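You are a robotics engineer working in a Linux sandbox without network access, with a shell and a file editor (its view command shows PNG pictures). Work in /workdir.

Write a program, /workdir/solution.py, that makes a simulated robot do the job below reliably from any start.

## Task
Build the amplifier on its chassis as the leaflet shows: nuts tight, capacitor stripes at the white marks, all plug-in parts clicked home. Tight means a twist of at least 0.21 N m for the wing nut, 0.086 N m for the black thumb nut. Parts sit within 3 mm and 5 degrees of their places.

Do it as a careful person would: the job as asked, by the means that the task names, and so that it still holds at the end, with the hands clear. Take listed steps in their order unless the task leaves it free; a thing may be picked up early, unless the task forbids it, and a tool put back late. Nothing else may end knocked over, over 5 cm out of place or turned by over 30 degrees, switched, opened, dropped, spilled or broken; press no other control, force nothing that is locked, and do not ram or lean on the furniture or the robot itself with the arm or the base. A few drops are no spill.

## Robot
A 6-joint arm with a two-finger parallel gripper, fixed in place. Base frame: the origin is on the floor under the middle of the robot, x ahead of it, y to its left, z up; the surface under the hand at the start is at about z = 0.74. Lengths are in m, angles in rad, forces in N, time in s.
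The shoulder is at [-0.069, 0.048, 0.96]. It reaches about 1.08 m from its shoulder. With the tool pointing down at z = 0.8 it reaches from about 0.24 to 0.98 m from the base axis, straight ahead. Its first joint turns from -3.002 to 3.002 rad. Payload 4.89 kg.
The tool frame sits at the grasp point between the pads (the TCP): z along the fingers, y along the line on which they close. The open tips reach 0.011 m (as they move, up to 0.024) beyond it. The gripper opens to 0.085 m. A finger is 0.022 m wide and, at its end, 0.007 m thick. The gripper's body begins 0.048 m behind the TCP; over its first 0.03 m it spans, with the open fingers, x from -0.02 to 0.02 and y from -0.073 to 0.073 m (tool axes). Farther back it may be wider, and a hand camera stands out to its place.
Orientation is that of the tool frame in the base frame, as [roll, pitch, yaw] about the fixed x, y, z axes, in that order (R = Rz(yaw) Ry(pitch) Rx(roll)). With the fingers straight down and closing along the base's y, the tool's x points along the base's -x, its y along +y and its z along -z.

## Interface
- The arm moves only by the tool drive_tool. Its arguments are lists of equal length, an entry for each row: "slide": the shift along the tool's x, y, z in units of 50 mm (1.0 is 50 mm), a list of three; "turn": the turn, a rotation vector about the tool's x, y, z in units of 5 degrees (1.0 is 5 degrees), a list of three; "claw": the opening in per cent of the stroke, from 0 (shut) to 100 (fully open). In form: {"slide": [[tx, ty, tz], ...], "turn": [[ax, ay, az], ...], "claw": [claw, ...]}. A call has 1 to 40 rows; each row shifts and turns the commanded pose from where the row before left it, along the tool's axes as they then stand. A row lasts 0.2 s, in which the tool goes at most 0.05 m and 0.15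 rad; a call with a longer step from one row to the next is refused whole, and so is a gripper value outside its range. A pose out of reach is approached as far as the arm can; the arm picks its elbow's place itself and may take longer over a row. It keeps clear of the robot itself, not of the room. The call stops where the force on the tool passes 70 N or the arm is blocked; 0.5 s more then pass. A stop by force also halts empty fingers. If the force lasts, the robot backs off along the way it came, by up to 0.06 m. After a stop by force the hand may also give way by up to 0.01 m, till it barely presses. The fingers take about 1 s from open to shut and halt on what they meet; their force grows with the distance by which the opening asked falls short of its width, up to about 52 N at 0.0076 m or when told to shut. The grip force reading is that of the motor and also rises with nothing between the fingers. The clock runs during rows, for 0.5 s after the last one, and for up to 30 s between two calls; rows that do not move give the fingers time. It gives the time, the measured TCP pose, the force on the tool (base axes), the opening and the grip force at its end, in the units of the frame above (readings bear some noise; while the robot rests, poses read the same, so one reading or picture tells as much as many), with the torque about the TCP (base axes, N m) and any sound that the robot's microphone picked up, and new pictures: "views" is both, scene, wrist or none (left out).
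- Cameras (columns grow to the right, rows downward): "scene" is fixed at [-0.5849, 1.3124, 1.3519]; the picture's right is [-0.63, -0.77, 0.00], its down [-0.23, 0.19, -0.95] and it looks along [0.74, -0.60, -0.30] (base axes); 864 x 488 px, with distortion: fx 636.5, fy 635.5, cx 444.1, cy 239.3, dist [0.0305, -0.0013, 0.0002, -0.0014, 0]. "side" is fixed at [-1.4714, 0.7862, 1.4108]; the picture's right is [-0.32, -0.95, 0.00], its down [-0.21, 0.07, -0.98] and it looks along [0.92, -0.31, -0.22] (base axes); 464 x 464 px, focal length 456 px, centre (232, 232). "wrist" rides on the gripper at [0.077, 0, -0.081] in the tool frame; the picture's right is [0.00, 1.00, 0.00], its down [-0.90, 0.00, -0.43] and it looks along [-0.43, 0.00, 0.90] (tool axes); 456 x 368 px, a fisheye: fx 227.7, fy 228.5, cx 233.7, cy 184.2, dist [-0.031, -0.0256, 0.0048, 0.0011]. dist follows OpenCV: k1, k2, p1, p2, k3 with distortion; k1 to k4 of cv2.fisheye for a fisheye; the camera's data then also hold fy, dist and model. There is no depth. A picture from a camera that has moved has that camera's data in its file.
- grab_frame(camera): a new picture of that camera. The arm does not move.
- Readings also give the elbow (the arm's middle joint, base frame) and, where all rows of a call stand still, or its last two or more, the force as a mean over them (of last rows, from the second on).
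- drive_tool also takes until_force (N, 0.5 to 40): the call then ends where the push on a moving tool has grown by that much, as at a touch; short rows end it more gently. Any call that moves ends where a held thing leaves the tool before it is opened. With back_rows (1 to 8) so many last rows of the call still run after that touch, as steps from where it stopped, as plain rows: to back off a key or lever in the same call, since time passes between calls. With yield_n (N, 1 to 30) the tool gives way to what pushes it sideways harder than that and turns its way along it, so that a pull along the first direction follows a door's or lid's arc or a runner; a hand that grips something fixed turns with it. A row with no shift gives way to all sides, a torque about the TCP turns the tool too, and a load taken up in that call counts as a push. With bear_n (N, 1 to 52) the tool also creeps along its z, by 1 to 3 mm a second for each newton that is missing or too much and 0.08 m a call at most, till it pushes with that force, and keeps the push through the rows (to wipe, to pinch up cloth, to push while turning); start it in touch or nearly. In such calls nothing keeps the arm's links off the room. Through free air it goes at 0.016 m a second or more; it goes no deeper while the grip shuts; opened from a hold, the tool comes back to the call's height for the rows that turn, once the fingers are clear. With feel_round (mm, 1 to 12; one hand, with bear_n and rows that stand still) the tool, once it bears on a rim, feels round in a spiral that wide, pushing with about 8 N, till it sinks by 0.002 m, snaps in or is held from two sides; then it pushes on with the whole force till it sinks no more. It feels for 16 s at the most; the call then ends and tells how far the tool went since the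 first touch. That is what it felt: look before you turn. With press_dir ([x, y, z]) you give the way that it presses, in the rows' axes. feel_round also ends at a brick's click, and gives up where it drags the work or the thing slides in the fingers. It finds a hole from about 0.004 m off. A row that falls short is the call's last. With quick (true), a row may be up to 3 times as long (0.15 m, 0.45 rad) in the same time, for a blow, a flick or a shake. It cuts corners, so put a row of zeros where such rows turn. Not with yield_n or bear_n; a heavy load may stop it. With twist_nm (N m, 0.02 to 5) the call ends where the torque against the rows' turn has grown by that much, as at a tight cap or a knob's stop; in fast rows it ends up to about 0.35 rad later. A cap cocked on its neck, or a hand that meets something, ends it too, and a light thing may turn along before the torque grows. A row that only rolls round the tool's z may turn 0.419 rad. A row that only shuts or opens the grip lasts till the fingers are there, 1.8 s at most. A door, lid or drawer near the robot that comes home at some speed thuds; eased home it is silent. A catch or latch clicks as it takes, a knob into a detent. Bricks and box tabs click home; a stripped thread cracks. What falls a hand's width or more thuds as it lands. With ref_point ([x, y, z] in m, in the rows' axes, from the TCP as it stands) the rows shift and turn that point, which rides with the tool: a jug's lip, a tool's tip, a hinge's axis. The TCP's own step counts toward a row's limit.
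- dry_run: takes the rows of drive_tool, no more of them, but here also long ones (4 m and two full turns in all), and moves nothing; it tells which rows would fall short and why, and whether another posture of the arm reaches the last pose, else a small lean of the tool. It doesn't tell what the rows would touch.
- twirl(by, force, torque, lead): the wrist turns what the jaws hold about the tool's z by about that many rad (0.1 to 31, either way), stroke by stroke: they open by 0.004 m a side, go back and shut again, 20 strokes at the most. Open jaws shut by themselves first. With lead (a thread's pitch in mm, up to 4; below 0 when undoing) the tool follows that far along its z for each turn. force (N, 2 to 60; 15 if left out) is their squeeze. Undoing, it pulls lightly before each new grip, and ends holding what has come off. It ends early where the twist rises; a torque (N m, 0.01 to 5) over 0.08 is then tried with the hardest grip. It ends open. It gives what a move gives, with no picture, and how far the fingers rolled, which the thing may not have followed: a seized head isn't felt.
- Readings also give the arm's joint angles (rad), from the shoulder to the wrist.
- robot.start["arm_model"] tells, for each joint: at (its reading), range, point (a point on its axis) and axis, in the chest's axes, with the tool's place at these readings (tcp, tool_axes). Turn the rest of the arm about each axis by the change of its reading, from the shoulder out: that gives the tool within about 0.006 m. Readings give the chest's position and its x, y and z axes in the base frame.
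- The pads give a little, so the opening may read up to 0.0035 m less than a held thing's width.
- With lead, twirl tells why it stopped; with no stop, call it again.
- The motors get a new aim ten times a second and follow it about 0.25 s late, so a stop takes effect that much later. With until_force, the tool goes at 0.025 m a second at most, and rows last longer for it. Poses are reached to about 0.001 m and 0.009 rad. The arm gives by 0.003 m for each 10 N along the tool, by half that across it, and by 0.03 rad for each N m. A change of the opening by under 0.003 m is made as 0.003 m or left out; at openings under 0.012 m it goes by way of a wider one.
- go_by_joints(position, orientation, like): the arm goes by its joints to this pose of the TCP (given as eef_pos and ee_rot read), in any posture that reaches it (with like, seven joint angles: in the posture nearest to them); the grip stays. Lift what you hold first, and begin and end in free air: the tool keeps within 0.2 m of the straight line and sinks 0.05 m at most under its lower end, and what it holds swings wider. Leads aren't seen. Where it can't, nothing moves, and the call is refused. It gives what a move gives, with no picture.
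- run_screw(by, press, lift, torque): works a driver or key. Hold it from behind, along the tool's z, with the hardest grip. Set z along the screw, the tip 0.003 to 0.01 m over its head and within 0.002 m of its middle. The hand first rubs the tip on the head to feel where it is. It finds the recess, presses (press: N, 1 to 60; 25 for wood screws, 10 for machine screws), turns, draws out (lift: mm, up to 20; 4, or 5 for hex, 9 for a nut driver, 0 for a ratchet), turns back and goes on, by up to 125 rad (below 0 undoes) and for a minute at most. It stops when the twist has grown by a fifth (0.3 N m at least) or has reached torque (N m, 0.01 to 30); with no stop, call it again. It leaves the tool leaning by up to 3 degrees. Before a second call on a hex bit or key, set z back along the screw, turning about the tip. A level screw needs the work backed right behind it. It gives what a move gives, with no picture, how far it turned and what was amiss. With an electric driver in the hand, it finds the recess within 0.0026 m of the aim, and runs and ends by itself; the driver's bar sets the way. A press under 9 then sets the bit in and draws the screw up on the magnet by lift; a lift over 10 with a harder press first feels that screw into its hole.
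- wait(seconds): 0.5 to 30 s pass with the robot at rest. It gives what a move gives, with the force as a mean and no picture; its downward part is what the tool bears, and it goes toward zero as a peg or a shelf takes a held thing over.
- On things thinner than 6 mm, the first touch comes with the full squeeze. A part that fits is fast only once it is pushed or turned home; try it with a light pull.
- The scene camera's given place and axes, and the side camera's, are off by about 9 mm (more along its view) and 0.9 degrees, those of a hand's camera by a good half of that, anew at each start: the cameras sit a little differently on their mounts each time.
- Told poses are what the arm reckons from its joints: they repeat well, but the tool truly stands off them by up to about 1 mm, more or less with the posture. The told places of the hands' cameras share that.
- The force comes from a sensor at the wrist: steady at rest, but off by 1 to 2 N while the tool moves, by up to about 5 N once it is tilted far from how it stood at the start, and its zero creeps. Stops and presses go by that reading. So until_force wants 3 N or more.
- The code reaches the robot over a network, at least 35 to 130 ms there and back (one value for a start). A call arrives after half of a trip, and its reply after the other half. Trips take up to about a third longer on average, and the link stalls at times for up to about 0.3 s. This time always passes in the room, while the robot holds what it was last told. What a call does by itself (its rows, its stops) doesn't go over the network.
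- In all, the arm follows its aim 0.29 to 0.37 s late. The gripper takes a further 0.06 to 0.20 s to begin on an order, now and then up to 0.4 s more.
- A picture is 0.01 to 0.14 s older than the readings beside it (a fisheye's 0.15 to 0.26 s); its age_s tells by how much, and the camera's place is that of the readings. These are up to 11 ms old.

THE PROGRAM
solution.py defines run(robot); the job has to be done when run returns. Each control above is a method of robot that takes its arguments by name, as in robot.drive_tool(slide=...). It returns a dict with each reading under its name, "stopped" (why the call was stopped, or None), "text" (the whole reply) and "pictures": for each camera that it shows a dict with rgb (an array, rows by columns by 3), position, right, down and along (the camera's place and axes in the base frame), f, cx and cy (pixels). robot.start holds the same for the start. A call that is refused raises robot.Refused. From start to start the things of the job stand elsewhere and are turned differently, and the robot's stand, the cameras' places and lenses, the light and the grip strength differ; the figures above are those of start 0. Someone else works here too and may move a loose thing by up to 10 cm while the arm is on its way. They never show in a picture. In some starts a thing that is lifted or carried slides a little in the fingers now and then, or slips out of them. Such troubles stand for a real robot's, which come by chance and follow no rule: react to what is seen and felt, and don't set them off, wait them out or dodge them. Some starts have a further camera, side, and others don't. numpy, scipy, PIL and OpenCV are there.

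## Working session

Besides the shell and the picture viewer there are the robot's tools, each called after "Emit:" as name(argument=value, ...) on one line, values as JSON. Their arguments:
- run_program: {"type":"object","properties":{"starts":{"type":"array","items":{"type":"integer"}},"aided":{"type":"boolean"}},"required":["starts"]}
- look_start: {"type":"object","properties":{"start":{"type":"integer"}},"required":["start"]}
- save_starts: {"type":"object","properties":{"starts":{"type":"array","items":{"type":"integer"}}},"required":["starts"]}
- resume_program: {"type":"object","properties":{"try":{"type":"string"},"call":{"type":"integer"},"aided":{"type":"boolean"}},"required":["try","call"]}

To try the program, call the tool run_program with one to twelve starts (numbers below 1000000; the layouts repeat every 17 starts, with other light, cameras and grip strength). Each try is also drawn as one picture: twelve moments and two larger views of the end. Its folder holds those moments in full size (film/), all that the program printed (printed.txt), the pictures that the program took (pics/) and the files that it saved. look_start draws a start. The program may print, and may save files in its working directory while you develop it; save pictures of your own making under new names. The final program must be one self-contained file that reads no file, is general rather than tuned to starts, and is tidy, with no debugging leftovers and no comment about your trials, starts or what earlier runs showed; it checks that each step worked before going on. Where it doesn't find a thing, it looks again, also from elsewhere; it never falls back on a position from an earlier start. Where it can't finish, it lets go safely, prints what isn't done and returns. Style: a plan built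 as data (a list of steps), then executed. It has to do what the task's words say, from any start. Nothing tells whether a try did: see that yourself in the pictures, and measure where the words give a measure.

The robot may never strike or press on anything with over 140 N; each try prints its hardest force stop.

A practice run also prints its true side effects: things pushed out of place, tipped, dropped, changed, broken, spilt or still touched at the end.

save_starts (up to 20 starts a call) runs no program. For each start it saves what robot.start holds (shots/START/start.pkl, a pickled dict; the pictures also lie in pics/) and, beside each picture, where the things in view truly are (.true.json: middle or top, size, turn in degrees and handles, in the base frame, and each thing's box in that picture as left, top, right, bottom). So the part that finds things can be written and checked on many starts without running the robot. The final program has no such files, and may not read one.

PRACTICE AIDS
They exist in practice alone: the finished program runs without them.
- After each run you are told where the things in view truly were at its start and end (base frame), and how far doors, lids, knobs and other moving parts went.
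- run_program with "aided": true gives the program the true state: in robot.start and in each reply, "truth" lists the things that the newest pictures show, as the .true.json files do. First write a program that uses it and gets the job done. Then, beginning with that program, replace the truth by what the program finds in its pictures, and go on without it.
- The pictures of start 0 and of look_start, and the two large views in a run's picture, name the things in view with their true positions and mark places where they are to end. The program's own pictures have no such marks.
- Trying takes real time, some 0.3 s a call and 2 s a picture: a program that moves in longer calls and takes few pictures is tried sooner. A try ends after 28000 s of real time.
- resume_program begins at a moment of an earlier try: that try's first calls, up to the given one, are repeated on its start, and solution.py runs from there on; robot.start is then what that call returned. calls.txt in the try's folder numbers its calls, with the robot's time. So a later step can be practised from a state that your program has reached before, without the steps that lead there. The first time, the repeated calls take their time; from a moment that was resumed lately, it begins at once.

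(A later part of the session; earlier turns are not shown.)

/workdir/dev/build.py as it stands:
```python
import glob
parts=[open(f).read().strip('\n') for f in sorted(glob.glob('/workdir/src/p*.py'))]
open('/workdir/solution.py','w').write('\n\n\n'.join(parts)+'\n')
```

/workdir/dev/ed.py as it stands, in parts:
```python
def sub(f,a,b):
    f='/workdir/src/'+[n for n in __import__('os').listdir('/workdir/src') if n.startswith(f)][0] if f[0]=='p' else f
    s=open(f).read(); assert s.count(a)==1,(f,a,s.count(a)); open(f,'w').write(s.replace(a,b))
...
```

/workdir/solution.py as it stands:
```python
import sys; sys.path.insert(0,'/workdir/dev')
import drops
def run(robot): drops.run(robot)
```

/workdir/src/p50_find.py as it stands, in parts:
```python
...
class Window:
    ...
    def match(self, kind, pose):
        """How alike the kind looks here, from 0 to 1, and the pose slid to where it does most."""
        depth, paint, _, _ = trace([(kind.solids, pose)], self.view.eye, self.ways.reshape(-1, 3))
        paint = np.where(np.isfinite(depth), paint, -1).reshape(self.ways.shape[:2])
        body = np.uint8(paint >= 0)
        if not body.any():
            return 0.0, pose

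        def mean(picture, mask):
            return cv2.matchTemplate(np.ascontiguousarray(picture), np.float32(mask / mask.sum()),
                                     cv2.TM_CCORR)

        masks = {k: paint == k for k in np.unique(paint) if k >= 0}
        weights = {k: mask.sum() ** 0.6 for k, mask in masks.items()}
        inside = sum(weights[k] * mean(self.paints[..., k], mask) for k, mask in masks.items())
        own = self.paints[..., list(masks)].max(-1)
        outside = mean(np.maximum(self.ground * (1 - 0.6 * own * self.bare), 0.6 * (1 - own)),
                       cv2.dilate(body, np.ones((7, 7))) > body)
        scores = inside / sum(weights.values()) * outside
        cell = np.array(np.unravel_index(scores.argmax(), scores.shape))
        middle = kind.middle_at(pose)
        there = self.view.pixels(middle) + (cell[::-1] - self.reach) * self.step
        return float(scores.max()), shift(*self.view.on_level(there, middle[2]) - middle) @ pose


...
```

```bash
cd /workdir; cat dev/ed.py; cat dev/sec.py; cat dev/drops.py; cat dev/t_fall.py; cat dev/lib.py; cp -r src src_v44; python dev/build.py; python -c "import solution"; wc solution.py
```

```text
def sub(f,a,b):
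    f='/workdir/src/'+[n for n in __import__('os').listdir('/workdir/src') if n.startswith(f)][0] if f[0]=='p' else f
    s=open(f).read(); assert s.count(a)==1,(f,a,s.count(a)); open(f,'w').write(s.replace(a,b))
def between(f,a,z,b):
    f='/workdir/src/'+[n for n in __import__('os').listdir('/workdir/src') if n.startswith(f)][0] if f[0]=='p' else f
    s=open(f).read(); assert s.count(a)==1,(f,a,s.count(a)); i=s.index(a); j=s.index(z,i) if z else len(s); open(f,'w').write(s[:i]+b+s[j:])
import sys,glob,re
pat,name=sys.argv[1],sys.argv[2]; only=len(sys.argv)>3
for f in sorted(glob.glob(f'/workdir/runs/{pat}/log.txt')):
    for s in re.split(r'\n(?=\d+ == )',open(f).read()):
        h=s.split('\n')[0]
        if name in h and '==' in h and (not only or 'False' in s):
            print('#',f.split('/')[-2])
            L=s.split('\n'); k=next((i for i,l in enumerate(L) if 'FALL' in l),0) if only else 0
            for l in L[k:k+int(sys.argv[3]) if only else None]:
                if re.search(r'  (sink|hover)|arm stopped|TEST DROP',l): continue
                l=re.sub(r'examine [a-z ]+->[a-z ]+ merit','ex',l); l=re.sub(r'moved \[[^]]*\] ','',l); l=re.sub(r'\.\d(?=[],])','',l) if 'FALL' in l else l
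                print(l[:150])
from job import *
def run(robot,order=None):
    proxy=Proxy(robot); S.b=b=Builder(proxy,PLAN)
    if not b.attempt(b.scout.take_stock,times=2): return
    C=b.scout.chassis.pose; bases={CHASSIS:C,BOARD:C@PLAN[4].seat}; bases[CONTROL]=bases[BOARD]@PLAN[15].seat
    res=[]
    for i in order or [*S.rng.permutation([16,18,10,15,13,11,9,7,5,3,2,1,0]),4]:
        if time.time()-S.t0>4500: break
        step=PLAN[i]; S.left=int(i); S.k+=1; S.drops={}; S.pdrop=1; goal=above(bases[step.base]@step.seat,step.rest*MM); log(f'== {step.name} real {time.time()-S.t0:.0f}')
        try:
            b.scout.record_assembly()
            def first():
                if b.scout.fall is not None: return
                b.handler.fetch(step.kind,goal,(0,step.lean)); b.pilot.travel(above(b.handler.move.goal@b.pilot.hold,.06)); b.handler.set_down(b.handler.move.source)
            b.attempt(first,times=2); S.pdrop=0
            if b.scout.fall is None: res.append('-'); continue
            take=b.handler.take
            class Done(Exception): pass
            def take_(t,m,v):
                if length(t.kind.middle_at(m.goal)-t.kind.middle_at(goal))<.003: raise Done()
                return take(t,m,v)
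            b.handler.take=take_
            try: ok=b.attempt(b.handler.fetch,step.kind,goal,(0,step.lean),times=2)
            except Done: ok=True
            finally: del b.handler.take
            log('RESULT',step.kind.name,ok); res.append('+' if ok else step.kind.name)
        except Exception:
            log('CRASH',traceback.format_exc()); res.append('CRASH'); b.leave(); b.pilot.held=None
        b.scout.fall=None
        for t in b.world.things:
            t.fell=False
    builtins.print(res)
import lib as _l
_l.print=lambda *a: log('!!',*a)
from st import *
import sys
def loadfall(path):
    class U(pickle.Unpickler):
        def persistent_load(s,i): return None if i=='robot' else KINDS[i]
    return U(open(path,'rb')).load()
if __name__=='__main__':
    b,V,kind,truth=loadfall(sys.argv[1]); sc=b.scout
    T=[u for u in truth if TRUE.get(u['name']) is kind]; print(T)
    ims=[]
    for v in V:
        im=v.raw[...,::-1].copy()
        for deck,level in b.world.decks():
            if deck.fitted:
                for p in changes(v,kind,level): cv2.circle(im,tuple(int(a) for a in v.pixels(p)),4,(0,0,255),1)
        ims.append(im)
        if v.earlier is not None: ims.append(np.clip(np.abs(v.raw.astype(int)-v.earlier.raw)*4,0,255).astype(np.uint8))
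    save('a',grid(ims,3))
    print([(round(t.likeness,2),np.round(carry(inverse(sc.chassis.pose),t.middle)*1e3)) for t in sc.fallen(V,kind)])
"""loads the source parts into one namespace"""
import glob as _g, pickle, sys, os, time, json
for _f in sorted(_g.glob('/workdir/src/p*.py')):
    exec(compile(open(_f).read(),_f,'exec'))
np.set_printoptions(precision=4,suppress=True,linewidth=170)
def loadv(f,lens,gap=0.085):
    d=pickle.load(open(f,'rb')); v=View(d['pic'],lens,d.get('gap',gap)); v.d=d; v.name=os.path.basename(f)[:-4]; return v
def grid(T,k):
    T=list(T); h=max(t.shape[0] for t in T); w=max(t.shape[1] for t in T)
    T=[np.pad(t,((0,h-t.shape[0]),(0,w-t.shape[1]),(0,0))) for t in T]
    while len(T)%k: T.append(T[0]*0)
    return np.vstack([np.hstack(T[i:i+k]) for i in range(0,len(T),k)])
def overlay(v,solids,pose,around=(),size=420,gamma=.75,box=None,label=None,dots=True):
    e=Edges(v,solids,pose,around,spacing=1.3)
    px=e.pixels if len(e.pixels) else v.pixels(place_of(pose))[None]
    c=(px.min(0)+px.max(0))/2; h=(px.max(0)-px.min(0)).max()/2+10
    if box is not None: c,h=box
    k=size/(2*h); M=np.array([[k,0,size/2-k*c[0]],[0,k,size/2-k*c[1]]])
    im=cv2.warpAffine(v.raw[...,::-1].copy(),M,(size,size),flags=cv2.INTER_CUBIC)
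    im=(255*(im/255.)**gamma).astype(np.uint8)
    if len(e.pixels) and dots:
        s=e.support(np.zeros(len(e.pixels)))
        for p,q in zip(e.pixels,s):
            cv2.circle(im,tuple(int(a) for a in np.rint((M@np.r_[p,1])*8)),6,(0,255,0) if q>.2 else (0,255,255) if q>-.2 else (255,0,255),-1,cv2.LINE_AA,3)
    cv2.putText(im,f'{label or getattr(v,"name","")} {e.score():.2f}',(3,14),0,.5,(255,255,255),1,cv2.LINE_AA)
    return im
def save(name,im): cv2.imwrite(f'/workdir/pics/{name}.png',im)
def fitdims(build,dims,views,pose,lens,fixed=(),cam=False,posedof=(1,1,0,0,0,1),iters=((2,4),(1,3),(1,2),(1,2)),perview=0.0003,around=(),sig=2.0):
    """dims: dict of mm values. Fits dims, pose and optionally the mount."""
    names=[k for k in dims if k not in fixed]; dims=dict(dims); nv=len(views); off=np.zeros((nv,3))
    for scale,reach in iters:
        S=build(**dims); E=[];J=[]
        pert=[build(**{**dims,k:dims[k]+1e-4}) for k in names]
        for vi,v in enumerate(views):
            P=shift(*off[vi])@pose
            e=Edges(v,S,P,around,scale=scale,reach=reach,spacing=3.137); 
            if not len(e.points): continue
            C=inverse(v.pose)@P; eye=carry(inverse(P),v.eye); cols=[]
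            for Sp in pert:
                pts=np.vstack([s.edges(eye,e.step)[0] for s in Sp if s.sharp])
                if len(pts)!=len(e.all_points): cols.append(np.zeros(len(e.points))); continue
                cols.append(((v.project(carry(C,pts[e.kept]))-e.pixels)*e.across).sum(1)/1e-4)
            for a in np.eye(6): cols.append(e.predicted(inverse(v.pose)@turned_about(shift(*a[:3]*1e-6)@P,place_of(P),a[3:]*1e-6))/1e-6)
            for a in np.eye(6): cols.append(e.predicted(inverse(v.pose@nudge(a*1e-6))@P)/1e-6)
            B=np.zeros((len(e.points),3*nv))
            for k in range(3): B[:,3*vi+k]=cols[len(names)+k]
            E.append(e); J.append(np.c_[np.array(cols).T,B])
        lee=np.r_[np.full(len(names),sig),np.array(posedof)*[.01,.01,.01,.1,.1,.1]+1e-9,(np.array([.005]*3+[.02]*3) if cam else np.full(6,1e-9)),np.full(3*nv,perview+1e-9)]
        x=np.zeros(len(lee)); JJ=np.vstack(J); x0=np.r_[np.zeros(len(names)+12),off.ravel()]
        for slack in (2,1.2,.8,.5,.4,.4):
            F=[e.matches(j@x,slack) for e,j in zip(E,J)]
            r=(np.concatenate([f[0] for f in F])-JJ@x); w=np.concatenate([f[1] for f in F])/(1+(r/slack/scale)**2)/(.6*scale)**2
            N=JJ.T@(JJ*w[:,None])+np.diag(lee**-2.); x=x+np.linalg.solve(N,JJ.T@(w*r)-(x+x0)/lee**2)
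        n=len(names)
        for k,d in zip(names,x): dims[k]+=d
        pose=turned_about(shift(*x[n:n+3])@pose,place_of(pose)+x[n:n+3],x[n+3:n+6]); lens.error=lens.error@nudge(x[n+6:n+12]); off+=x[n+12:].reshape(-1,3)
    sd=np.sqrt(np.diag(np.linalg.inv(N)))
    print('rms',np.sqrt((w*r*r).sum()/w.sum()).round(3),'score',np.mean([e.score() for e in E]).round(2),'pose',as_six(pose),'mount',as_six(lens.error),'off sd mm',off.std(0)*1000)
    print(', '.join(f'{k}={dims[k]:.2f}'+(f'(±{s:.1f})' if s>.15 else '') for k,s in zip(names,sd)))
    return dims,pose,off
def ortho(v,pose,hx,hy,res,z=0):
    Xg,Yg=np.meshgrid(np.arange(-hx,hx,res),-np.arange(-hy,hy,res)-res*0)
    m=v.pixels(carry(pose,np.stack([Xg,Yg,Xg*0+z],-1))).astype(np.float32)
    return cv2.remap(v.raw[...,::-1].copy(),m[...,0],m[...,1],cv2.INTER_CUBIC)
def G(d): return type('o',(),d)
def loadp(f,lens,gap=0.085):
    d=json.load(open(f[:-4]+'.json')); d['rgb']=cv2.imread(f)[...,::-1].copy(); v=View(d,lens,gap); v.name=f.split('/')[-3][-7:]+'/'+f.split('/')[-1][:3]; return v
def survey(s):
    r=f'/workdir/data/{s}/'; lens=Lens(); C,lens.error=pickle.load(open(r+'cal.pkl','rb'))
    return C,[loadv(f,lens) for f in sorted(_g.glob(r+'sv*.pkl'))],[loadv(f,lens) for f in sorted(_g.glob(r+'cal?.pkl'))],pickle.load(open(r+'truth.pkl','rb'))
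TRUE={'rubber pad':PAD,'ring transformer':RING,'clamp disc':DISC,'green main board':BOARD,'wing nut':WING_NUT,'black thumb nut':THUMB_NUT,'yellow fuse cover':COVER,'blue relay':RELAY,'striped capacitor':CAPACITOR,'red amplifier card':CARD,'blue control board':CONTROL,'grey ribbed knob':GREY_KNOB,'orange ribbed knob':ORANGE_KNOB,'white ceramic fuse':FUSE}
KINDS={k.name:k for k in list(globals().values()) if isinstance(k,Kind)}
def world_of(s):
    "world from the truth-seeded poses"
    C,V,K,truth=survey(s); V=V+K[:1]; w=World(); R=Relief(V,C); w.things=[Thing(CHASSIS,C,True),Thing(LEAFLET,R.leaflet())]
    w.things+=[Thing(KINDS[n],P) for n,P in pickle.load(open('/workdir/dev/poses.pkl','rb'))[s] if n!='disc rest']
    F=sightings(V,CARD_RACK,.74,lambda p:length(p-carry(C,[.24,-.05,0]))<.06); w.things.append(Thing(CARD_RACK,F[0][1]))
    for t in w.things: R.leave_out(t.kind,t.pose,.012 if t.kind not in (PAD,DISC) else .02)
    w.take_relief(R); return w,C
def kin(s=0): return Kinematics(pickle.load(open(f'/workdir/shots/{s}/start.pkl','rb')))
def render(v,scene,c,h,size=420):
    k=2*h/size; px=c+k*(np.mgrid[:size,:size].T-size/2)
    _,paint,face,normal=trace([*scene,(finger_solids(v.gap),v.tool)],v.eye,v.rays(px.reshape(-1,2)))
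    im=(shaded(paint,normal)*(.85+.15*normal[:,:1])).reshape(size,size,3)[...,::-1]
    real=cv2.remap(v.raw[...,::-1].copy(),px[...,0].astype('f'),px[...,1].astype('f'),cv2.INTER_CUBIC)
    g=lambda a:(255*(np.clip(a,0,255)/255.)**.75).astype(np.uint8)
    return g(real),g(im)
def closeset(s):
    r=f'/workdir/data/c{s}/'; lens=Lens(); lens.error,T,frame,heights,bench=pickle.load(open(r+'world.pkl','rb'))
    w=World(); w.things=[Thing(KINDS[n],P,n=='chassis',l) for n,P,l in T]
    V={i:[loadv(f,lens) for f in sorted(_g.glob(r+f'*_t{i:02d}.pkl'))] for i in range(len(T))}
    return w,V,pickle.load(open(r+'truth.pkl','rb')),[loadv(f,lens) for f in sorted(_g.glob(r+'*_sv.pkl'))]
def truth_at(truth,p,r=.012):
    t=min(truth,key=lambda t:length((np.array(t['centre'])-p)[:2])); return t if length((np.array(t['centre'])-p)[:2])<r else None
  2376  13883 116462 solution.py
```

```bash
cd /workdir; python - <<'E'
import sys; sys.path.insert(0,'dev')
from ed import *
sub('p50',"        if not body.any():\n","        if not body.any() or body.all():\n")
E
python dev/build.py; python -c "import solution"
```

```text
(no output)
```

Emit:
run_program(starts=[75,76,77])

```text
start 75: the program ran to its end; ended at 3077 s after 1672 calls; force stops 1, the hardest at 258 N; side effects: none; picture: runs/046_start75/film.png
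truly, at the start (base frame, m): rubber pad middle [0.198, 0.728, 0.762], turned -49.0 degrees; ring transformer middle [0.23, 0.638, 0.755], turned 131.0 degrees; clamp disc middle [0.263, 0.784, 0.762], turned -49.0 degrees; green main board middle [0.832, 0.457, 0.753], turned -106.0 degrees; wing nut middle [0.372, 0.769, 0.746], turned -34.0 degrees; black thumb nut middle [0.126, 0.504, 0.748], turned -163.0 degrees; black thumb nut middle [0.101, 0.739, 0.748], turned 63.0 degrees; yellow fuse cover middle [0.894, 0.154, 0.749], turned 165.0 degrees; blue relay middle [0.319, 0.728, 0.746], turned -157.0 degrees; striped capacitor middle [0.746, 0.212, 0.752], turned 111.0 degrees; striped capacitor middle [0.69, 0.296, 0.752], turned 28.0 degrees; red amplifier card middle [0.444, 0.344, 0.747], turned -153.0 degrees; red amplifier card middle [0.378, 0.393, 0.747], turned -62.0 degrees; blue control board middle [0.497, 0.167, 0.755], turned -170.0 degrees; grey ribbed knob middle [0.399, 0.252, 0.748], turned 157.0 degrees; grey ribbed knob middle [0.64, 0.415, 0.748], turned -166.0 degrees
truly, at the end (base frame, m): rubber pad middle [0.368, 0.606, 0.75], turned -33.0 degrees; ring transformer middle [0.368, 0.606, 0.767], turned 102.0 degrees; clamp disc middle [0.369, 0.606, 0.784], turned -60.0 degrees; green main board middle [0.485, 0.49, 0.773], turned -45.0 degrees; wing nut middle [0.368, 0.606, 0.794], turned -90.0 degrees; black thumb nut middle [0.46, 0.601, 0.772], turned -15.0 degrees; black thumb nut middle [0.51, 0.379, 0.772], turned 94.0 degrees; yellow fuse cover middle [0.418, 0.515, 0.772], turned 45.0 degrees; blue relay middle [0.458, 0.556, 0.776], turned -45.0 degrees; striped capacitor middle [0.447, 0.472, 0.782], turned -45.0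 degrees; striped capacitor middle [0.503, 0.529, 0.782], turned -45.0 degrees; red amplifier card middle [0.53, 0.488, 0.784], turned -44.0 degrees; red amplifier card middle [0.557, 0.461, 0.784], turned -44.0 degrees; blue control board middle [0.501, 0.429, 0.783], turned -45.0 degrees; grey ribbed knob middle [0.399, 0.252, 0.748], turned 157.0 degrees; grey ribbed knob middle [0.64, 0.415, 0.748], turned -166.0 degrees
Done: rubber pad on the bolt.
Done: ring transformer on the pad.
Setback: the fingers did not close on the clamp disc.
Done: clamp disc on the transformer.
Done: wing nut.
Done: main board on the studs.
Done: back thumb nut.
Done: front thumb nut.
Done: back fuse.
Done: front fuse.
Done: relay.
Done: fuse cover.
Setback: the arm stopped: stopped in row 26: the held thing left the tool; the commanded pose is now the measured one.
Done: back capacitor.
Done: front capacitor.
Done: left amplifier card.
Done: right amplifier card.
Setback: the arm stopped: stopped in row 3: the force on the tool passed its limit at 258 N (the readings are from after the stop); the commanded pose is now the measured one.
Setback: no control board is to be seen.
Setback: no control board is to be seen.
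Setback: no control board is to be seen.
Setback: no control board is to be seen.
Setback: no control board is to be seen.
Not done: control board, left grey knob, middle grey knob, orange knob.

start 76: the program ran to its end; ended at 2461 s after 1389 calls; force stops 0; side effects: none; picture: runs/046_start76/film.png
truly, at the start (base frame, m): rubber pad middle [0.313, 0.695, 0.762], turned -38.0 degrees; ring transformer middle [0.1, 0.587, 0.755], turned -149.0 degrees; clamp disc middle [0.366, 0.763, 0.762], turned -38.0 degrees; green main board middle [0.908, 0.396, 0.753], turned 29.0 degrees; wing nut middle [0.448, 0.712, 0.746], turned -170.0 degrees; black thumb nut middle [0.29, 0.569, 0.748], turned -86.0 degrees; black thumb nut middle [0.179, 0.646, 0.748], turned 42.0 degrees; white ceramic fuse middle [0.605, 0.132, 0.753], turned -76.0 degrees; white ceramic fuse middle [0.636, 0.139, 0.753], turned -76.0 degrees; yellow fuse cover middle [0.796, 0.129, 0.749], turned -62.0 degrees; blue relay middle [0.137, 0.706, 0.746], turned -141.0 degrees; striped capacitor middle [0.705, 0.199, 0.752], turned -68.0 degrees; striped capacitor middle [0.781, 0.286, 0.752], turned -112.0 degrees; red amplifier card middle [0.467, 0.348, 0.747], turned 28.0 degrees; red amplifier card middle [0.681, 0.24, 0.753], turned -30.0 degrees; blue control board middle [0.719, 0.443, 0.755], turned -46.0 degrees
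truly, at the end (base frame, m): rubber pad middle [0.404, 0.57, 0.75], turned -4.0 degrees; ring transformer middle [0.404, 0.57, 0.767], turned -179.0 degrees; clamp disc middle [0.404, 0.571, 0.784], turned -52.0 degrees; green main board middle [0.521, 0.454, 0.773], turned -45.0 degrees; wing nut middle [0.404, 0.57, 0.794], turned -100.0 degrees; black thumb nut middle [0.496, 0.565, 0.772], turned 36.0 degrees; black thumb nut middle [0.545, 0.342, 0.772], turned -95.0 degrees; yellow fuse cover middle [0.453, 0.479, 0.772], turned -135.0 degrees; blue relay middle [0.494, 0.52, 0.776], turned 135.0 degrees; striped capacitor middle [0.539, 0.493, 0.782], turned -45.0 degrees; striped capacitor middle [0.482, 0.436, 0.782], turned -45.0 degrees; red amplifier card middle [0.566, 0.451, 0.784], turned -45.0 degrees; red amplifier card middle [0.593, 0.424, 0.784], turned -45.0 degrees; blue control board middle [0.53, 0.397, 0.778], turned -45.0 degrees; grey ribbed knob middle [0.533, 0.394, 0.792], turned -129.0 degrees; grey ribbed knob middle [0.516, 0.411, 0.792], turned 1.0 degrees
Done: rubber pad on the bolt.
Done: ring transformer on the pad.
Done: clamp disc on the transformer.
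Done: wing nut.
Setback: the main board does not lie as it did.
Done: main board on the studs.
Done: back thumb nut.
Done: front thumb nut.
Done: back fuse.
Done: front fuse.
Done: relay.
Done: fuse cover.
Done: back capacitor.
Done: front capacitor.
Done: left amplifier card.
Done: right amplifier card.
Done: control board.
Done: left grey knob.
Done: middle grey knob.
Done: orange knob.
The amplifier is built.

start 77: the program ran to its end; ended at 2754 s after 1455 calls; force stops 0; side effects: none; picture: runs/046_start77/film.png
truly, at the start (base frame, m): rubber pad middle [0.267, 0.622, 0.762], turned -41.0 degrees; ring transformer middle [0.368, 0.606, 0.755], turned -39.0 degrees; clamp disc middle [0.323, 0.688, 0.762], turned -41.0 degrees; green main board middle [0.858, 0.402, 0.753], turned 60.0 degrees; wing nut middle [0.424, 0.708, 0.746], turned 61.0 degrees; black thumb nut middle [0.167, 0.438, 0.748], turned -31.0 degrees; black thumb nut middle [0.235, 0.739, 0.748], turned -93.0 degrees; yellow fuse cover middle [0.475, 0.105, 0.749], turned 75.0 degrees; blue relay middle [0.127, 0.511, 0.746], turned -4.0 degrees; striped capacitor middle [0.768, 0.085, 0.752], turned 55.0 degrees; striped capacitor middle [0.754, 0.267, 0.752], turned -124.0 degrees; red amplifier card middle [0.963, 0.263, 0.747], turned -57.0 degrees; red amplifier card middle [0.528, 0.206, 0.747], turned 63.0 degrees; blue control board middle [0.437, 0.26, 0.755], turned -161.0 degrees; grey ribbed knob middle [0.725, 0.127, 0.748], turned -52.0 degrees; grey ribbed knob middle [0.819, -0.004, 0.748], turned 176.0 degrees
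truly, at the end (base frame, m): rubber pad middle [0.439, 0.536, 0.75], turned -99.0 degrees; ring transformer middle [0.438, 0.535, 0.767], turned -24.0 degrees; clamp disc middle [0.438, 0.536, 0.784], turned -56.0 degrees; green main board middle [0.556, 0.419, 0.773], turned -45.0 degrees; wing nut middle [0.439, 0.535, 0.794], turned -83.0 degrees; black thumb nut middle [0.531, 0.53, 0.772], turned -4.0 degrees; black thumb nut middle [0.581, 0.308, 0.772], turned 166.0 degrees; white ceramic fuse middle [0.496, 0.452, 0.773], turned -45.0 degrees; white ceramic fuse middle [0.447, 0.403, 0.77], turned -45.0 degrees; yellow fuse cover middle [0.475, 0.105, 0.749], turned 75.0 degrees; blue relay middle [0.127, 0.511, 0.746], turned -4.0 degrees; striped capacitor middle [0.768, 0.085, 0.752], turned 55.0 degrees; striped capacitor middle [0.754, 0.267, 0.752], turned -124.0 degrees; red amplifier card middle [0.963, 0.263, 0.747], turned -57.0 degrees; red amplifier card middle [0.528, 0.206, 0.747], turned 63.0 degrees; blue control board middle [0.437, 0.26, 0.755], turned -161.0 degrees
Done: rubber pad on the bolt.
Done: ring transformer on the pad.
Done: clamp disc on the transformer.
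Done: wing nut.
Done: main board on the studs.
Done: back thumb nut.
Done: front thumb nut.
Done: back fuse.
Setback: the fuse does not click home.
Setback: there is no room to grip the fuse.
Setback: no fuse is to be seen.
Setback: no fuse is to be seen.
Setback: the fuse does not lie as it did.
Setback: there is no room to grip the fuse.
Not done: front fuse, relay, fuse cover, back capacitor, front capacitor, left amplifier card, right amplifier card, control board, left grey knob, middle grey knob, orange knob.
```

```bash
cd /workdir; ls runs/046_start75 runs/046_start75/film; ls runs/046_start75/pics | wc -l; grep -n -i "258\|stopped" runs/046_start75/calls.txt | cut -c1-220 | tail -20; head -c 1500 runs/046_start75/calls.txt
```

```text
runs/046_start75:
calls.txt
film
film.png
pics
printed.txt
solution.py

runs/046_start75/film:
00_0s.png
01_58s.png
02_180s.png
03_281s.png
04_437s.png
05_828s.png
06_1022s.png
07_1395s.png
08_1722s.png
09_2122s.png
10_2896s.png
11_3077s.png
668
258:258 486.1 s drive_tool
1193:1193 2258.5 s drive_tool
1194:1194 2258.6 s grab_frame
1258:1258 2387.7 s drive_tool
1369:1369 2582.8 s drive_tool
1370:1370 2582.9 s grab_frame
1371:1371 2584.9 s drive_tool
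1372:1372 2585.0 s grab_frame
1373:1373 2587.0 s drive_tool
1374:1374 2587.1 s grab_frame
1375:1375 2589.4 s drive_tool
1376:1376 2589.5 s grab_frame
1 1.0 s drive_tool
2 5.4 s drive_tool
3 5.6 s grab_frame
4 9.4 s drive_tool
5 9.5 s grab_frame
6 14.4 s drive_tool
7 14.5 s grab_frame
8 17.6 s drive_tool
9 17.7 s grab_frame
10 21.1 s drive_tool
11 21.2 s grab_frame
12 24.4 s drive_tool
13 24.5 s grab_frame
14 27.3 s drive_tool
15 27.4 s grab_frame
16 31.0 s drive_tool
17 31.1 s grab_frame
18 33.5 s drive_tool
19 33.6 s grab_frame
20 36.7 s drive_tool
21 36.8 s grab_frame
22 40.4 s drive_tool
23 40.5 s grab_frame
24 47.1 s drive_tool
25 47.2 s grab_frame
26 51.3 s drive_tool
27 51.4 s grab_frame
28 58.0 s drive_tool
29 58.1 s grab_frame
30 62.1 s drive_tool
31 62.2 s grab_frame
32 67.3 s drive_tool
33 67.5 s grab_frame
34 75.9 s drive_tool
35 76.0 s grab_frame
36 101.7 s drive_tool
37 101.8 s grab_frame
38 104.4 s drive_tool
39 104.5 s grab_frame
40 108.8 s drive_tool
41 108.9 s grab_frame
42 113.5 s drive_tool
43 113.7 s grab_frame
44 119.0 s drive_tool
45 119.1 s grab_frame
46 120.2 s drive_tool
47 123.2 s drive_tool
48 124.8 s drive_tool
49 126.8 s drive_tool
50 128.2 s drive_tool
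51 130.2 s drive_tool
52 131.8 s drive_tool
53 134.6 s drive_tool
54 136.2 s drive_tool
55 137.2 s drive_tool
56 137.3 s grab_frame
57 138.5 s go_by_joints
58 139.9 s drive_tool
59 141.5 s drive_tool
60 143.1 s drive_tool
61 144.7 s drive_tool
62 146.3 s drive_tool
63 147.9 s drive_tool
64 149.5 s drive_tool
65 151.1 s drive_tool
66 152.7 s drive_tool
67 154.2 s drive_tool
68 155.8 s drive_tool
69 157.4 s drive_tool
70 159.0 s drive_tool
71 160.
```

View /workdir/runs/046_start75/film.png

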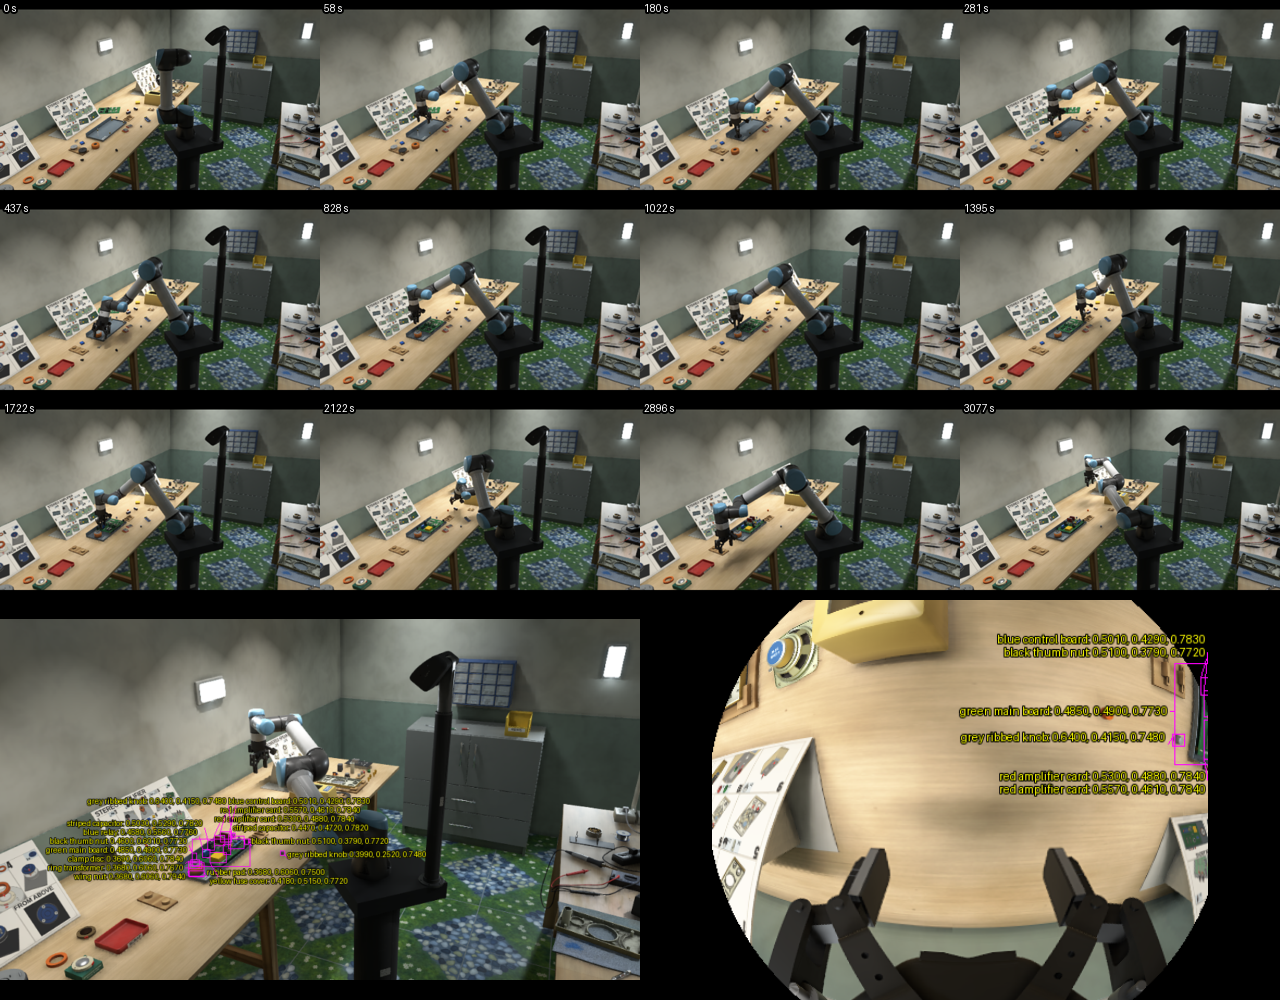

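```bash
cd /workdir; cat runs/046_start75/printed.txt | tail -12 | cut -c1-200; awk '$1>=1255 && $1<=1345' runs/046_start75/calls.txt | awk '{printf "%s:%s:%s ", $1,$2,substr($4,1,2)}'; echo; ls runs/046_start75/pics | sed -n '300,360p' | grep png | tr '\n' ' '
```

```text
Setback: the arm stopped: stopped in row 26: the held thing left the tool; the commanded pose is now the measured one.
Done: back capacitor.
Done: front capacitor.
Done: left amplifier card.
Done: right amplifier card.
Setback: the arm stopped: stopped in row 3: the force on the tool passed its limit at 258 N (the readings are from after the stop); the commanded pose is now the measured one.
Setback: no control board is to be seen.
Setback: no control board is to be seen.
Setback: no control board is to be seen.
Setback: no control board is to be seen.
Setback: no control board is to be seen.
Not done: control board, left grey knob, middle grey knob, orange knob.
1255:2379.7:dr 1256:2385.0:dr 1257:2385.1:gr 1258:2387.7:dr 1259:2387.8:gr 1260:2391.9:dr 1261:2392.0:gr 1262:2397.1:dr 1263:2397.2:gr 1264:2402.4:dr 1265:2402.5:gr 1266:2403.6:dr 1267:2406.6:dr 1268:2408.4:dr 1269:2410.0:dr 1270:2411.4:dr 1271:2413.4:dr 1272:2414.9:dr 1273:2422.4:dr 1274:2424.4:dr 1275:2425.4:dr 1276:2425.5:gr 1277:2426.7:go 1278:2428.1:dr 1279:2429.7:dr 1280:2431.3:dr 1281:2432.9:dr 1282:2434.4:dr 1283:2436.0:dr 1284:2437.6:dr 1285:2439.2:dr 1286:2440.8:dr 1287:2442.4:dr 1288:2444.0:dr 1289:2446.0:dr 1290:2447.6:dr 1291:2449.2:dr 1292:2450.8:dr 1293:2452.0:dr 1294:2453.6:dr 1295:2458.5:dr 1296:2459.5:dr 1297:2461.7:dr 1298:2463.1:dr 1299:2464.7:dr 1300:2466.2:dr 1301:2467.8:dr 1302:2469.4:dr 1303:2471.0:dr 1304:2472.6:dr 1305:2474.2:dr 1306:2475.8:dr 1307:2477.4:dr 1308:2479.0:dr 1309:2480.6:dr 1310:2482.2:dr 1311:2483.2:dr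 1312:2486.8:dr 1313:2489.7:dr 1314:2489.8:gr 1315:2492.4:dr 1316:2492.5:gr 1317:2494.8:dr 1318:2494.9:gr 1319:2500.1:dr 1320:2500.2:gr 1321:2505.4:dr 1322:2505.5:gr 1323:2508.8:dr 1324:2508.9:gr 1325:2512.3:dr 1326:2512.4:gr 1327:2515.8:dr 1328:2516.0:gr 1329:2518.7:dr 1330:2518.8:gr 1331:2522.8:dr 1332:2522.9:gr 1333:2525.7:dr 1334:2525.9:gr 1335:2529.1:dr 1336:2529.2:gr 1337:2532.6:dr 1338:2532.7:gr 1339:2537.6:dr 1340:2537.7:gr 1341:2540.8:dr 1342:2540.9:gr 1343:2543.5:dr 1344:2543.6:gr 1345:2546.7:dr 
1503_wrist.png 1505_wrist.png 1507_wrist.png 1509_wrist.png 1511_wrist.png 1513_wrist.png 1515_wrist.png 1517_wrist.png 1519_wrist.png 1521_wrist.png 1523_wrist.png 1525_wrist.png 1527_wrist.png 1529_wrist.png 1531_wrist.png 1533_wrist.png 1535_wrist.png 1537_wrist.png 1539_wrist.png 1542_wrist.png 1544_wrist.png 1546_wrist.png 1548_wrist.png 1550_wrist.png 1552_wrist.png 1554_wrist.png 1556_wrist.png 1558_wrist.png 1560_wrist.png 1562_wrist.png 1564_wrist.png 
```

```bash
cd /workdir; cat > solution.py <<'E'
import numpy as np
from scipy.spatial.transform import Rotation as R
def run(robot):
    s=robot.start
    print(s['eef_pos'],s['ee_rot'],s['ft_force'],s['finger_gap'])
    o=robot.drive_tool(slide=[[0,0,0]]*3,turn=[[0,0,0]]*3,claw=[0]*3,views='wrist')
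    print([(u['name'],u['centre'],u['tilt'],u['yaw']) for u in o.get('truth',[]) if 'control' in u['name'] or 'main' in u['name']])
    for k in range(14):
        o=robot.drive_tool(slide=[[0,0,.04]]+[[0,0,0]]*3,turn=[[0,0,0]]*4,claw=[0]*4,views='wrist' if k in (9,10,11,12) else 'none')
        print(k,o['eef_pos'],o.get('mean force'),o['ft_force'],o['finger_gap'],o.get('heard'),o['stopped'],[(u['centre'],u['tilt']) for u in o.get('truth',[]) if 'control' in u['name']] if k>8 else '')
        if o['stopped']: break
    robot.grab_frame(camera='wrist')
E
python - <<'E'
import cv2,numpy as np
f=['1276','1314','1316','1318']
ims=[cv2.imread(f'/workdir/runs/046_start75/pics/{n}_wrist.png') for n in f]
ims[0]=cv2.resize(ims[0][120:304,120:348],None,fx=2,fy=2,interpolation=cv2.INTER_CUBIC)
cv2.imwrite('/workdir/pics/a.png',np.vstack([np.hstack(ims[:2]),np.hstack(ims[2:])]))
E
```

```text
[ WARN:0@0.007] global loadsave.cpp:275 findDecoder imread_('/workdir/runs/046_start75/pics/1276_wrist.png'): can't open/read file: check file path/integrity
[ WARN:0@0.007] global loadsave.cpp:275 findDecoder imread_('/workdir/runs/046_start75/pics/1314_wrist.png'): can't open/read file: check file path/integrity
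[ WARN:0@0.007] global loadsave.cpp:275 findDecoder imread_('/workdir/runs/046_start75/pics/1316_wrist.png'): can't open/read file: check file path/integrity
[ WARN:0@0.007] global loadsave.cpp:275 findDecoder imread_('/workdir/runs/046_start75/pics/1318_wrist.png'): can't open/read file: check file path/integrity
Traceback (most recent call last):
  File "<stdin>", line 4, in <module>
TypeError: 'NoneType' object is not subscriptable
```

Emit:
resume_program(try="046_start75", call=1297, aided=true)

```text
start 75: the program ran to its end; ended at 2483 s after 15 calls; force stops 1, the hardest at 157 N; side effects: amp tone is still touched; picture: runs/047_start75/film.png
truly, at the start (base frame, m): rubber pad middle [0.198, 0.728, 0.762], turned -49.0 degrees; ring transformer middle [0.23, 0.638, 0.755], turned 131.0 degrees; clamp disc middle [0.263, 0.784, 0.762], turned -49.0 degrees; green main board middle [0.832, 0.457, 0.753], turned -106.0 degrees; wing nut middle [0.372, 0.769, 0.746], turned -34.0 degrees; black thumb nut middle [0.126, 0.504, 0.748], turned -163.0 degrees; black thumb nut middle [0.101, 0.739, 0.748], turned 63.0 degrees; yellow fuse cover middle [0.894, 0.154, 0.749], turned 165.0 degrees; blue relay middle [0.319, 0.728, 0.746], turned -157.0 degrees; striped capacitor middle [0.746, 0.212, 0.752], turned 111.0 degrees; striped capacitor middle [0.69, 0.296, 0.752], turned 28.0 degrees; red amplifier card middle [0.444, 0.344, 0.747], turned -153.0 degrees; red amplifier card middle [0.378, 0.393, 0.747], turned -62.0 degrees; blue control board middle [0.497, 0.167, 0.755], turned -170.0 degrees; grey ribbed knob middle [0.399, 0.252, 0.748], turned 157.0 degrees; grey ribbed knob middle [0.64, 0.415, 0.748], turned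 -166.0 degrees
truly, at the end (base frame, m): rubber pad middle [0.368, 0.606, 0.75], turned -33.0 degrees; ring transformer middle [0.368, 0.606, 0.767], turned 102.0 degrees; clamp disc middle [0.369, 0.606, 0.784], turned -60.0 degrees; green main board middle [0.485, 0.49, 0.773], turned -45.0 degrees; wing nut middle [0.368, 0.606, 0.794], turned -90.0 degrees; black thumb nut middle [0.46, 0.601, 0.772], turned -15.0 degrees; black thumb nut middle [0.51, 0.379, 0.772], turned 94.0 degrees; yellow fuse cover middle [0.418, 0.515, 0.772], turned 45.0 degrees; blue relay middle [0.458, 0.556, 0.776], turned -45.0 degrees; striped capacitor middle [0.447, 0.472, 0.782], turned -45.0 degrees; striped capacitor middle [0.503, 0.529, 0.782], turned -45.0 degrees; red amplifier card middle [0.53, 0.488, 0.784], turned -44.0 degrees; red amplifier card middle [0.557, 0.461, 0.784], turned -44.0 degrees; blue control board middle [0.499, 0.429, 0.783], turned -45.0 degrees; grey ribbed knob middle [0.399, 0.252, 0.748], turned 157.0 degrees; orange ribbed knob middle [0.75, 0.288, 0.748], turned -153.0 degrees
[0.4959, 0.4321, 0.8244] [3.14, 0.004, -2.579] [-0.5, -0.2, 0.9] 0.0
[('green main board', [0.485, 0.49, 0.773], 0, -45.0), ('blue control board', [0.497, 0.432, 0.783], 0, -44.0)]
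0 [0.4959, 0.4318, 0.8224] [-0.22, -0.4, 0.89] [-0.2, -0.3, 1.0] 0.0 None None 
1 [0.496, 0.4319, 0.8221] [-1.06, -0.85, 4.43] [-0.8, -0.9, 4.8] 0.0 None None 
2 [0.496, 0.4319, 0.822] [-1.81, -1.29, 7.66] [-1.7, -1.4, 7.7] 0.0 None None 
3 [0.4959, 0.4324, 0.8218] [-2.98, -0.93, 11.7] [-3.0, -0.9, 11.9] 0.0 None None 
4 [0.4959, 0.4324, 0.8218] [-3.88, -2.49, 16.53] [-4.0, -2.6, 16.6] 0.0 None None 
5 [0.4956, 0.4333, 0.8211] [-4.99, -0.8, 19.85] [-4.7, -0.1, 19.8] 0.0 None None 
6 [0.4956, 0.4333, 0.8211] [-6.69, -0.38, 23.57] [-6.6, -0.4, 23.7] 0.0 None None 
7 [0.4956, 0.4335, 0.8208] [-7.78, -0.37, 27.73] [-7.9, -0.5, 27.7] 0.0 None None 
8 [0.4956, 0.434, 0.8203] [-8.19, 0.37, 31.91] [-7.7, 1.1, 32.2] 0.0 None None 
9 [0.4956, 0.434, 0.8203] [-8.97, 0.26, 36.62] [-8.9, 0.3, 37.1] 0.0 None None [([0.497, 0.432, 0.783], 0)]
10 [0.4956, 0.4341, 0.8201] [-10.04, 0.07, 40.7] [-9.8, 0.2, 41.1] 0.0 None None [([0.497, 0.432, 0.783], 0)]
11 [0.4956, 0.4345, 0.8198] [-10.55, 0.14, 43.08] [-10.9, 0.4, 42.9] 0.0 None None [([0.497, 0.432, 0.783], 0)]
12 [0.4957, 0.4349, 0.817] [-10.1, -2.32, 33.02] [-1.3, -0.6, 6.0] 0.0103 None stopped in row 3: the force on the tool passed its limit at 157 N (the readings are from after the stop); the commanded pose is now the measured one [([0.499, 0.429, 0.783], 0)]
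```

View /workdir/pics/a.png

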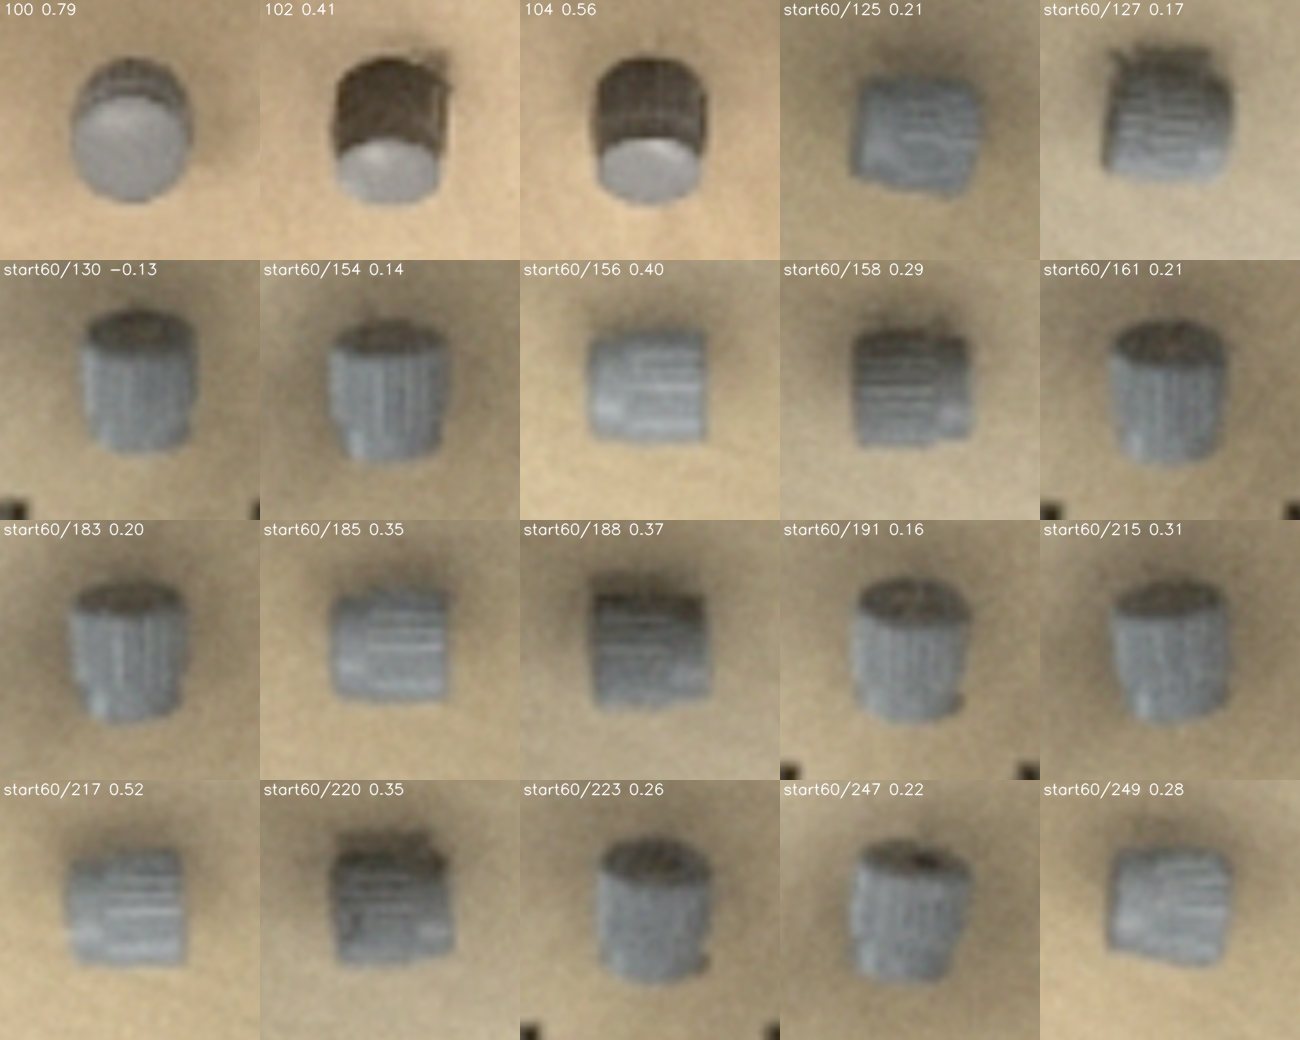

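```bash
cd /workdir; ls runs/046_start75/pics | grep png | sed -n '150,185p' | tr '\n' ' '; echo; python - <<'E'
import glob,re
for f in sorted(glob.glob('/workdir/runs/0[34]*/log.txt')):
    for s in re.split(r'\n(?=\d+ == )',open(f).read()):
        h=s.split('\n')[0]
        if 'fuse clock' in h: continue
        if ('PRESS' in s or 'FEEL' in s) and '==' in h:
            print('#',f.split('/')[-2],h[:40])
            for l in s.split('\n'):
                if re.search('lined|sink|FEEL|pressed|!!',l): print('    ',l[:170])
E
```

```text
1503_wrist.png 1505_wrist.png 1507_wrist.png 1509_wrist.png 1511_wrist.png 1513_wrist.png 1515_wrist.png 1517_wrist.png 1519_wrist.png 1521_wrist.png 1523_wrist.png 1525_wrist.png 1527_wrist.png 1529_wrist.png 1531_wrist.png 1533_wrist.png 1535_wrist.png 1537_wrist.png 1539_wrist.png 1542_wrist.png 1544_wrist.png 1546_wrist.png 1548_wrist.png 1550_wrist.png 1552_wrist.png 1554_wrist.png 1556_wrist.png 1558_wrist.png 1560_wrist.png 1562_wrist.png 1564_wrist.png 1566_wrist.png 1568_wrist.png 1570_wrist.png 1572_wrist.png 1574_wrist.png 
# 039_start3 1032 == relay clock 1848 real 2006
     1054   sink -1.0:0 -2.1:0 -3.1:0 -4.0:0 -4.2:3 F [-0.6, -2.9, 4.1]
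     1075   lined up: off [-0.1, 0.2] [0.0, 1.7, -2.5]
     1085   sink 6.4:-0 4.7:1 4.6:5 4.6:10 4.6:15 4.7:21 4.7:26 4.5:31 4.3:36 F [-8.9, 2.6, 36.0]
     1106   sink -1.7:0 -2.1:4 -2.2:10 -2.2:15 -2.2:20 -2.2:25 -2.2:30 -2.3:36 -2.3:41 -2.3:46 -2.3:51 -2.3:56 -2.4:61 F [-14.4, 5.2, 60.5]
     1110 !! Setback: the relay does not click home.
# 039_start3 1343 == left amplifier card clock 2454 r
     1361   lined up: off [0.1, -0.2] [0.8, 0.6, 1.3]
     1369   sink 8.6:0 8.5:7 8.5:13 8.5:17 8.6:23 8.5:30 8.5:36 F [1.8, 3.8, 36.0]
     1372   FEEL [-2.9, -0.3, -8.2] h 0.3 push -0 snap
# 040_start37 79 == rubber pad on the bolt clock 185 r
     103   sink -1.4:-0 -2.2:-0 -3.0:-0 -4.1:0 -5.5:-0 -6.6:-0 -7.0:1 -7.5:3 F [-0.3, -0.5, 3.8]
     124   lined up: off [0.3, -0.8] [-3.5, -1.5, -4.7]
     126   sink 48.1:9 F [-10.5, -8.3, 9.5]
     130   FEEL [1.1, -0.8, 0.4] h 48.5 push 0 
     130 !! Setback: the rubber pad stopped 48.5 mm over its seat.
# 041_start41 1561 == control board clock 2593 real 34
     1579   lined up: off [-0.2, 0.3] [1.7, -3.3, 3.4]
     1589   sink 4.8:0 4.1:3 3.9:7 3.5:12 3.4:17 3.4:19 3.4:24 3.4:29 3.3:33 F [-9.9, -5.6, 33.3]
     1610   sink -2.1:-0 -4.1:0 -5.6:2 -5.6:7 -5.7:10 -5.8:15 -5.8:19 -5.9:24 -6.0:28 -6.5:32 -7.0:36* F [-6.5, -5.3, 35.7]
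# 042_start51 916 == fuse cover clock 1642 real 2174
     934   lined up: off [0.0, -0.4] [0.5, 3.3, 3.2]
     946   sink 10.9:2 10.8:7 10.7:12 10.7:16 10.6:18 10.5:23 9.7:27 7.8:28 5.5:28 3.7:28 3.4:33 F [-2.0, -7.4, 32.0]
     962   sink -1.9:0 -3.9:-0 -5.1:2 -5.2:5 -5.4:9 -5.6:14 -6.8:17* F [-2.1, -3.1, 15.8]
# 042_start53 297 == main board on the studs clock 571
     316   lined up: off [-0.7, 0.3] [0.5, 0.8, 1.7]
     321   sink 8.7:-0 8.0:2 5.5:2 5.4:7 F [-4.8, 1.8, 6.3]
     324   FEEL [-0.3, -1.1, -5.5] h -0.1 push 2 
# 042_start53 822 == relay clock 1493 real 2093
     845   sink -1.0:0 -2.3:-0 -3.0:-0 -4.1:-0 -5.1:-1 -5.6:2 -5.6:6 F [-0.6, -2.6, 4.3]
     866   lined up: off [0.2, 0.2] [0.9, -1.8, -3.1]
     876   sink 5.9:-0 5.0:2 4.9:7 4.9:12 5.0:17 5.1:21 5.2:26 5.1:30 4.9:35 F [-7.3, -4.4, 34.6]
     880   FEEL [-0.2, -0.6, -2.8] h 2.1 push 1 
     897   sink -1.9:0 -2.5:3 -2.6:9 -2.6:11 -2.7:15 -2.8:20 -2.8:24 -2.9:29 -3.0:33 -4.0:36* F [-5.5, -3.1, 36.7]
# 042_start54 924 == fuse cover clock 1672 real 2191
     942   lined up: off [0.3, -0.2] [-1.4, 1.5, -0.8]
     953   sink 10.5:2 10.5:6 10.5:12 10.4:17 10.2:22 9.4:26 8.0:26 6.2:27 4.2:28 3.9:32 F [-5.6, -3.6, 30.9]
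     967   sink -1.9:0 -3.8:0 -5.4:2 -5.7:7 -5.9:11 -7.0:14* F [-3.2, 0.6, 13.3]
# 042_start54 1251 == control board clock 2353 real 28
     1269   lined up: off [0.2, 0.1] [1.6, -5.2, 0.6]
     1278   sink 4.9:0 4.5:5 4.5:9 4.5:13 4.4:19 4.4:24 4.4:29 4.4:35 F [-3.5, 4.8, 33.7]
     1282   FEEL [-3.4, -0.9, -4.9] h -0.5 push 1 snap
# 042_start57 896 == relay clock 1630 real 2215
     918   sink -1.3:-0 -2.1:-0 -3.0:-1 -4.2:-0 -5.0:0 -5.1:3 F [1.9, 1.3, 4.4]
     938   lined up: off [0.7, 0.1] [0.3, 3.7, 1.7]
     949   sink 5.9:-0 4.6:1 1.9:0 1.8:4 1.8:9 1.7:14 1.7:18 1.6:23 1.6:27 1.5:32 F [-6.8, -4.0, 32.0]
     969   sink -2.0:-1 -3.1:2 -3.1:6 -3.2:10 -3.2:15 -3.3:20 -3.3:24 -3.4:29 -3.5:33 -4.3:36* F [-7.7, -4.6, 36.6]
```

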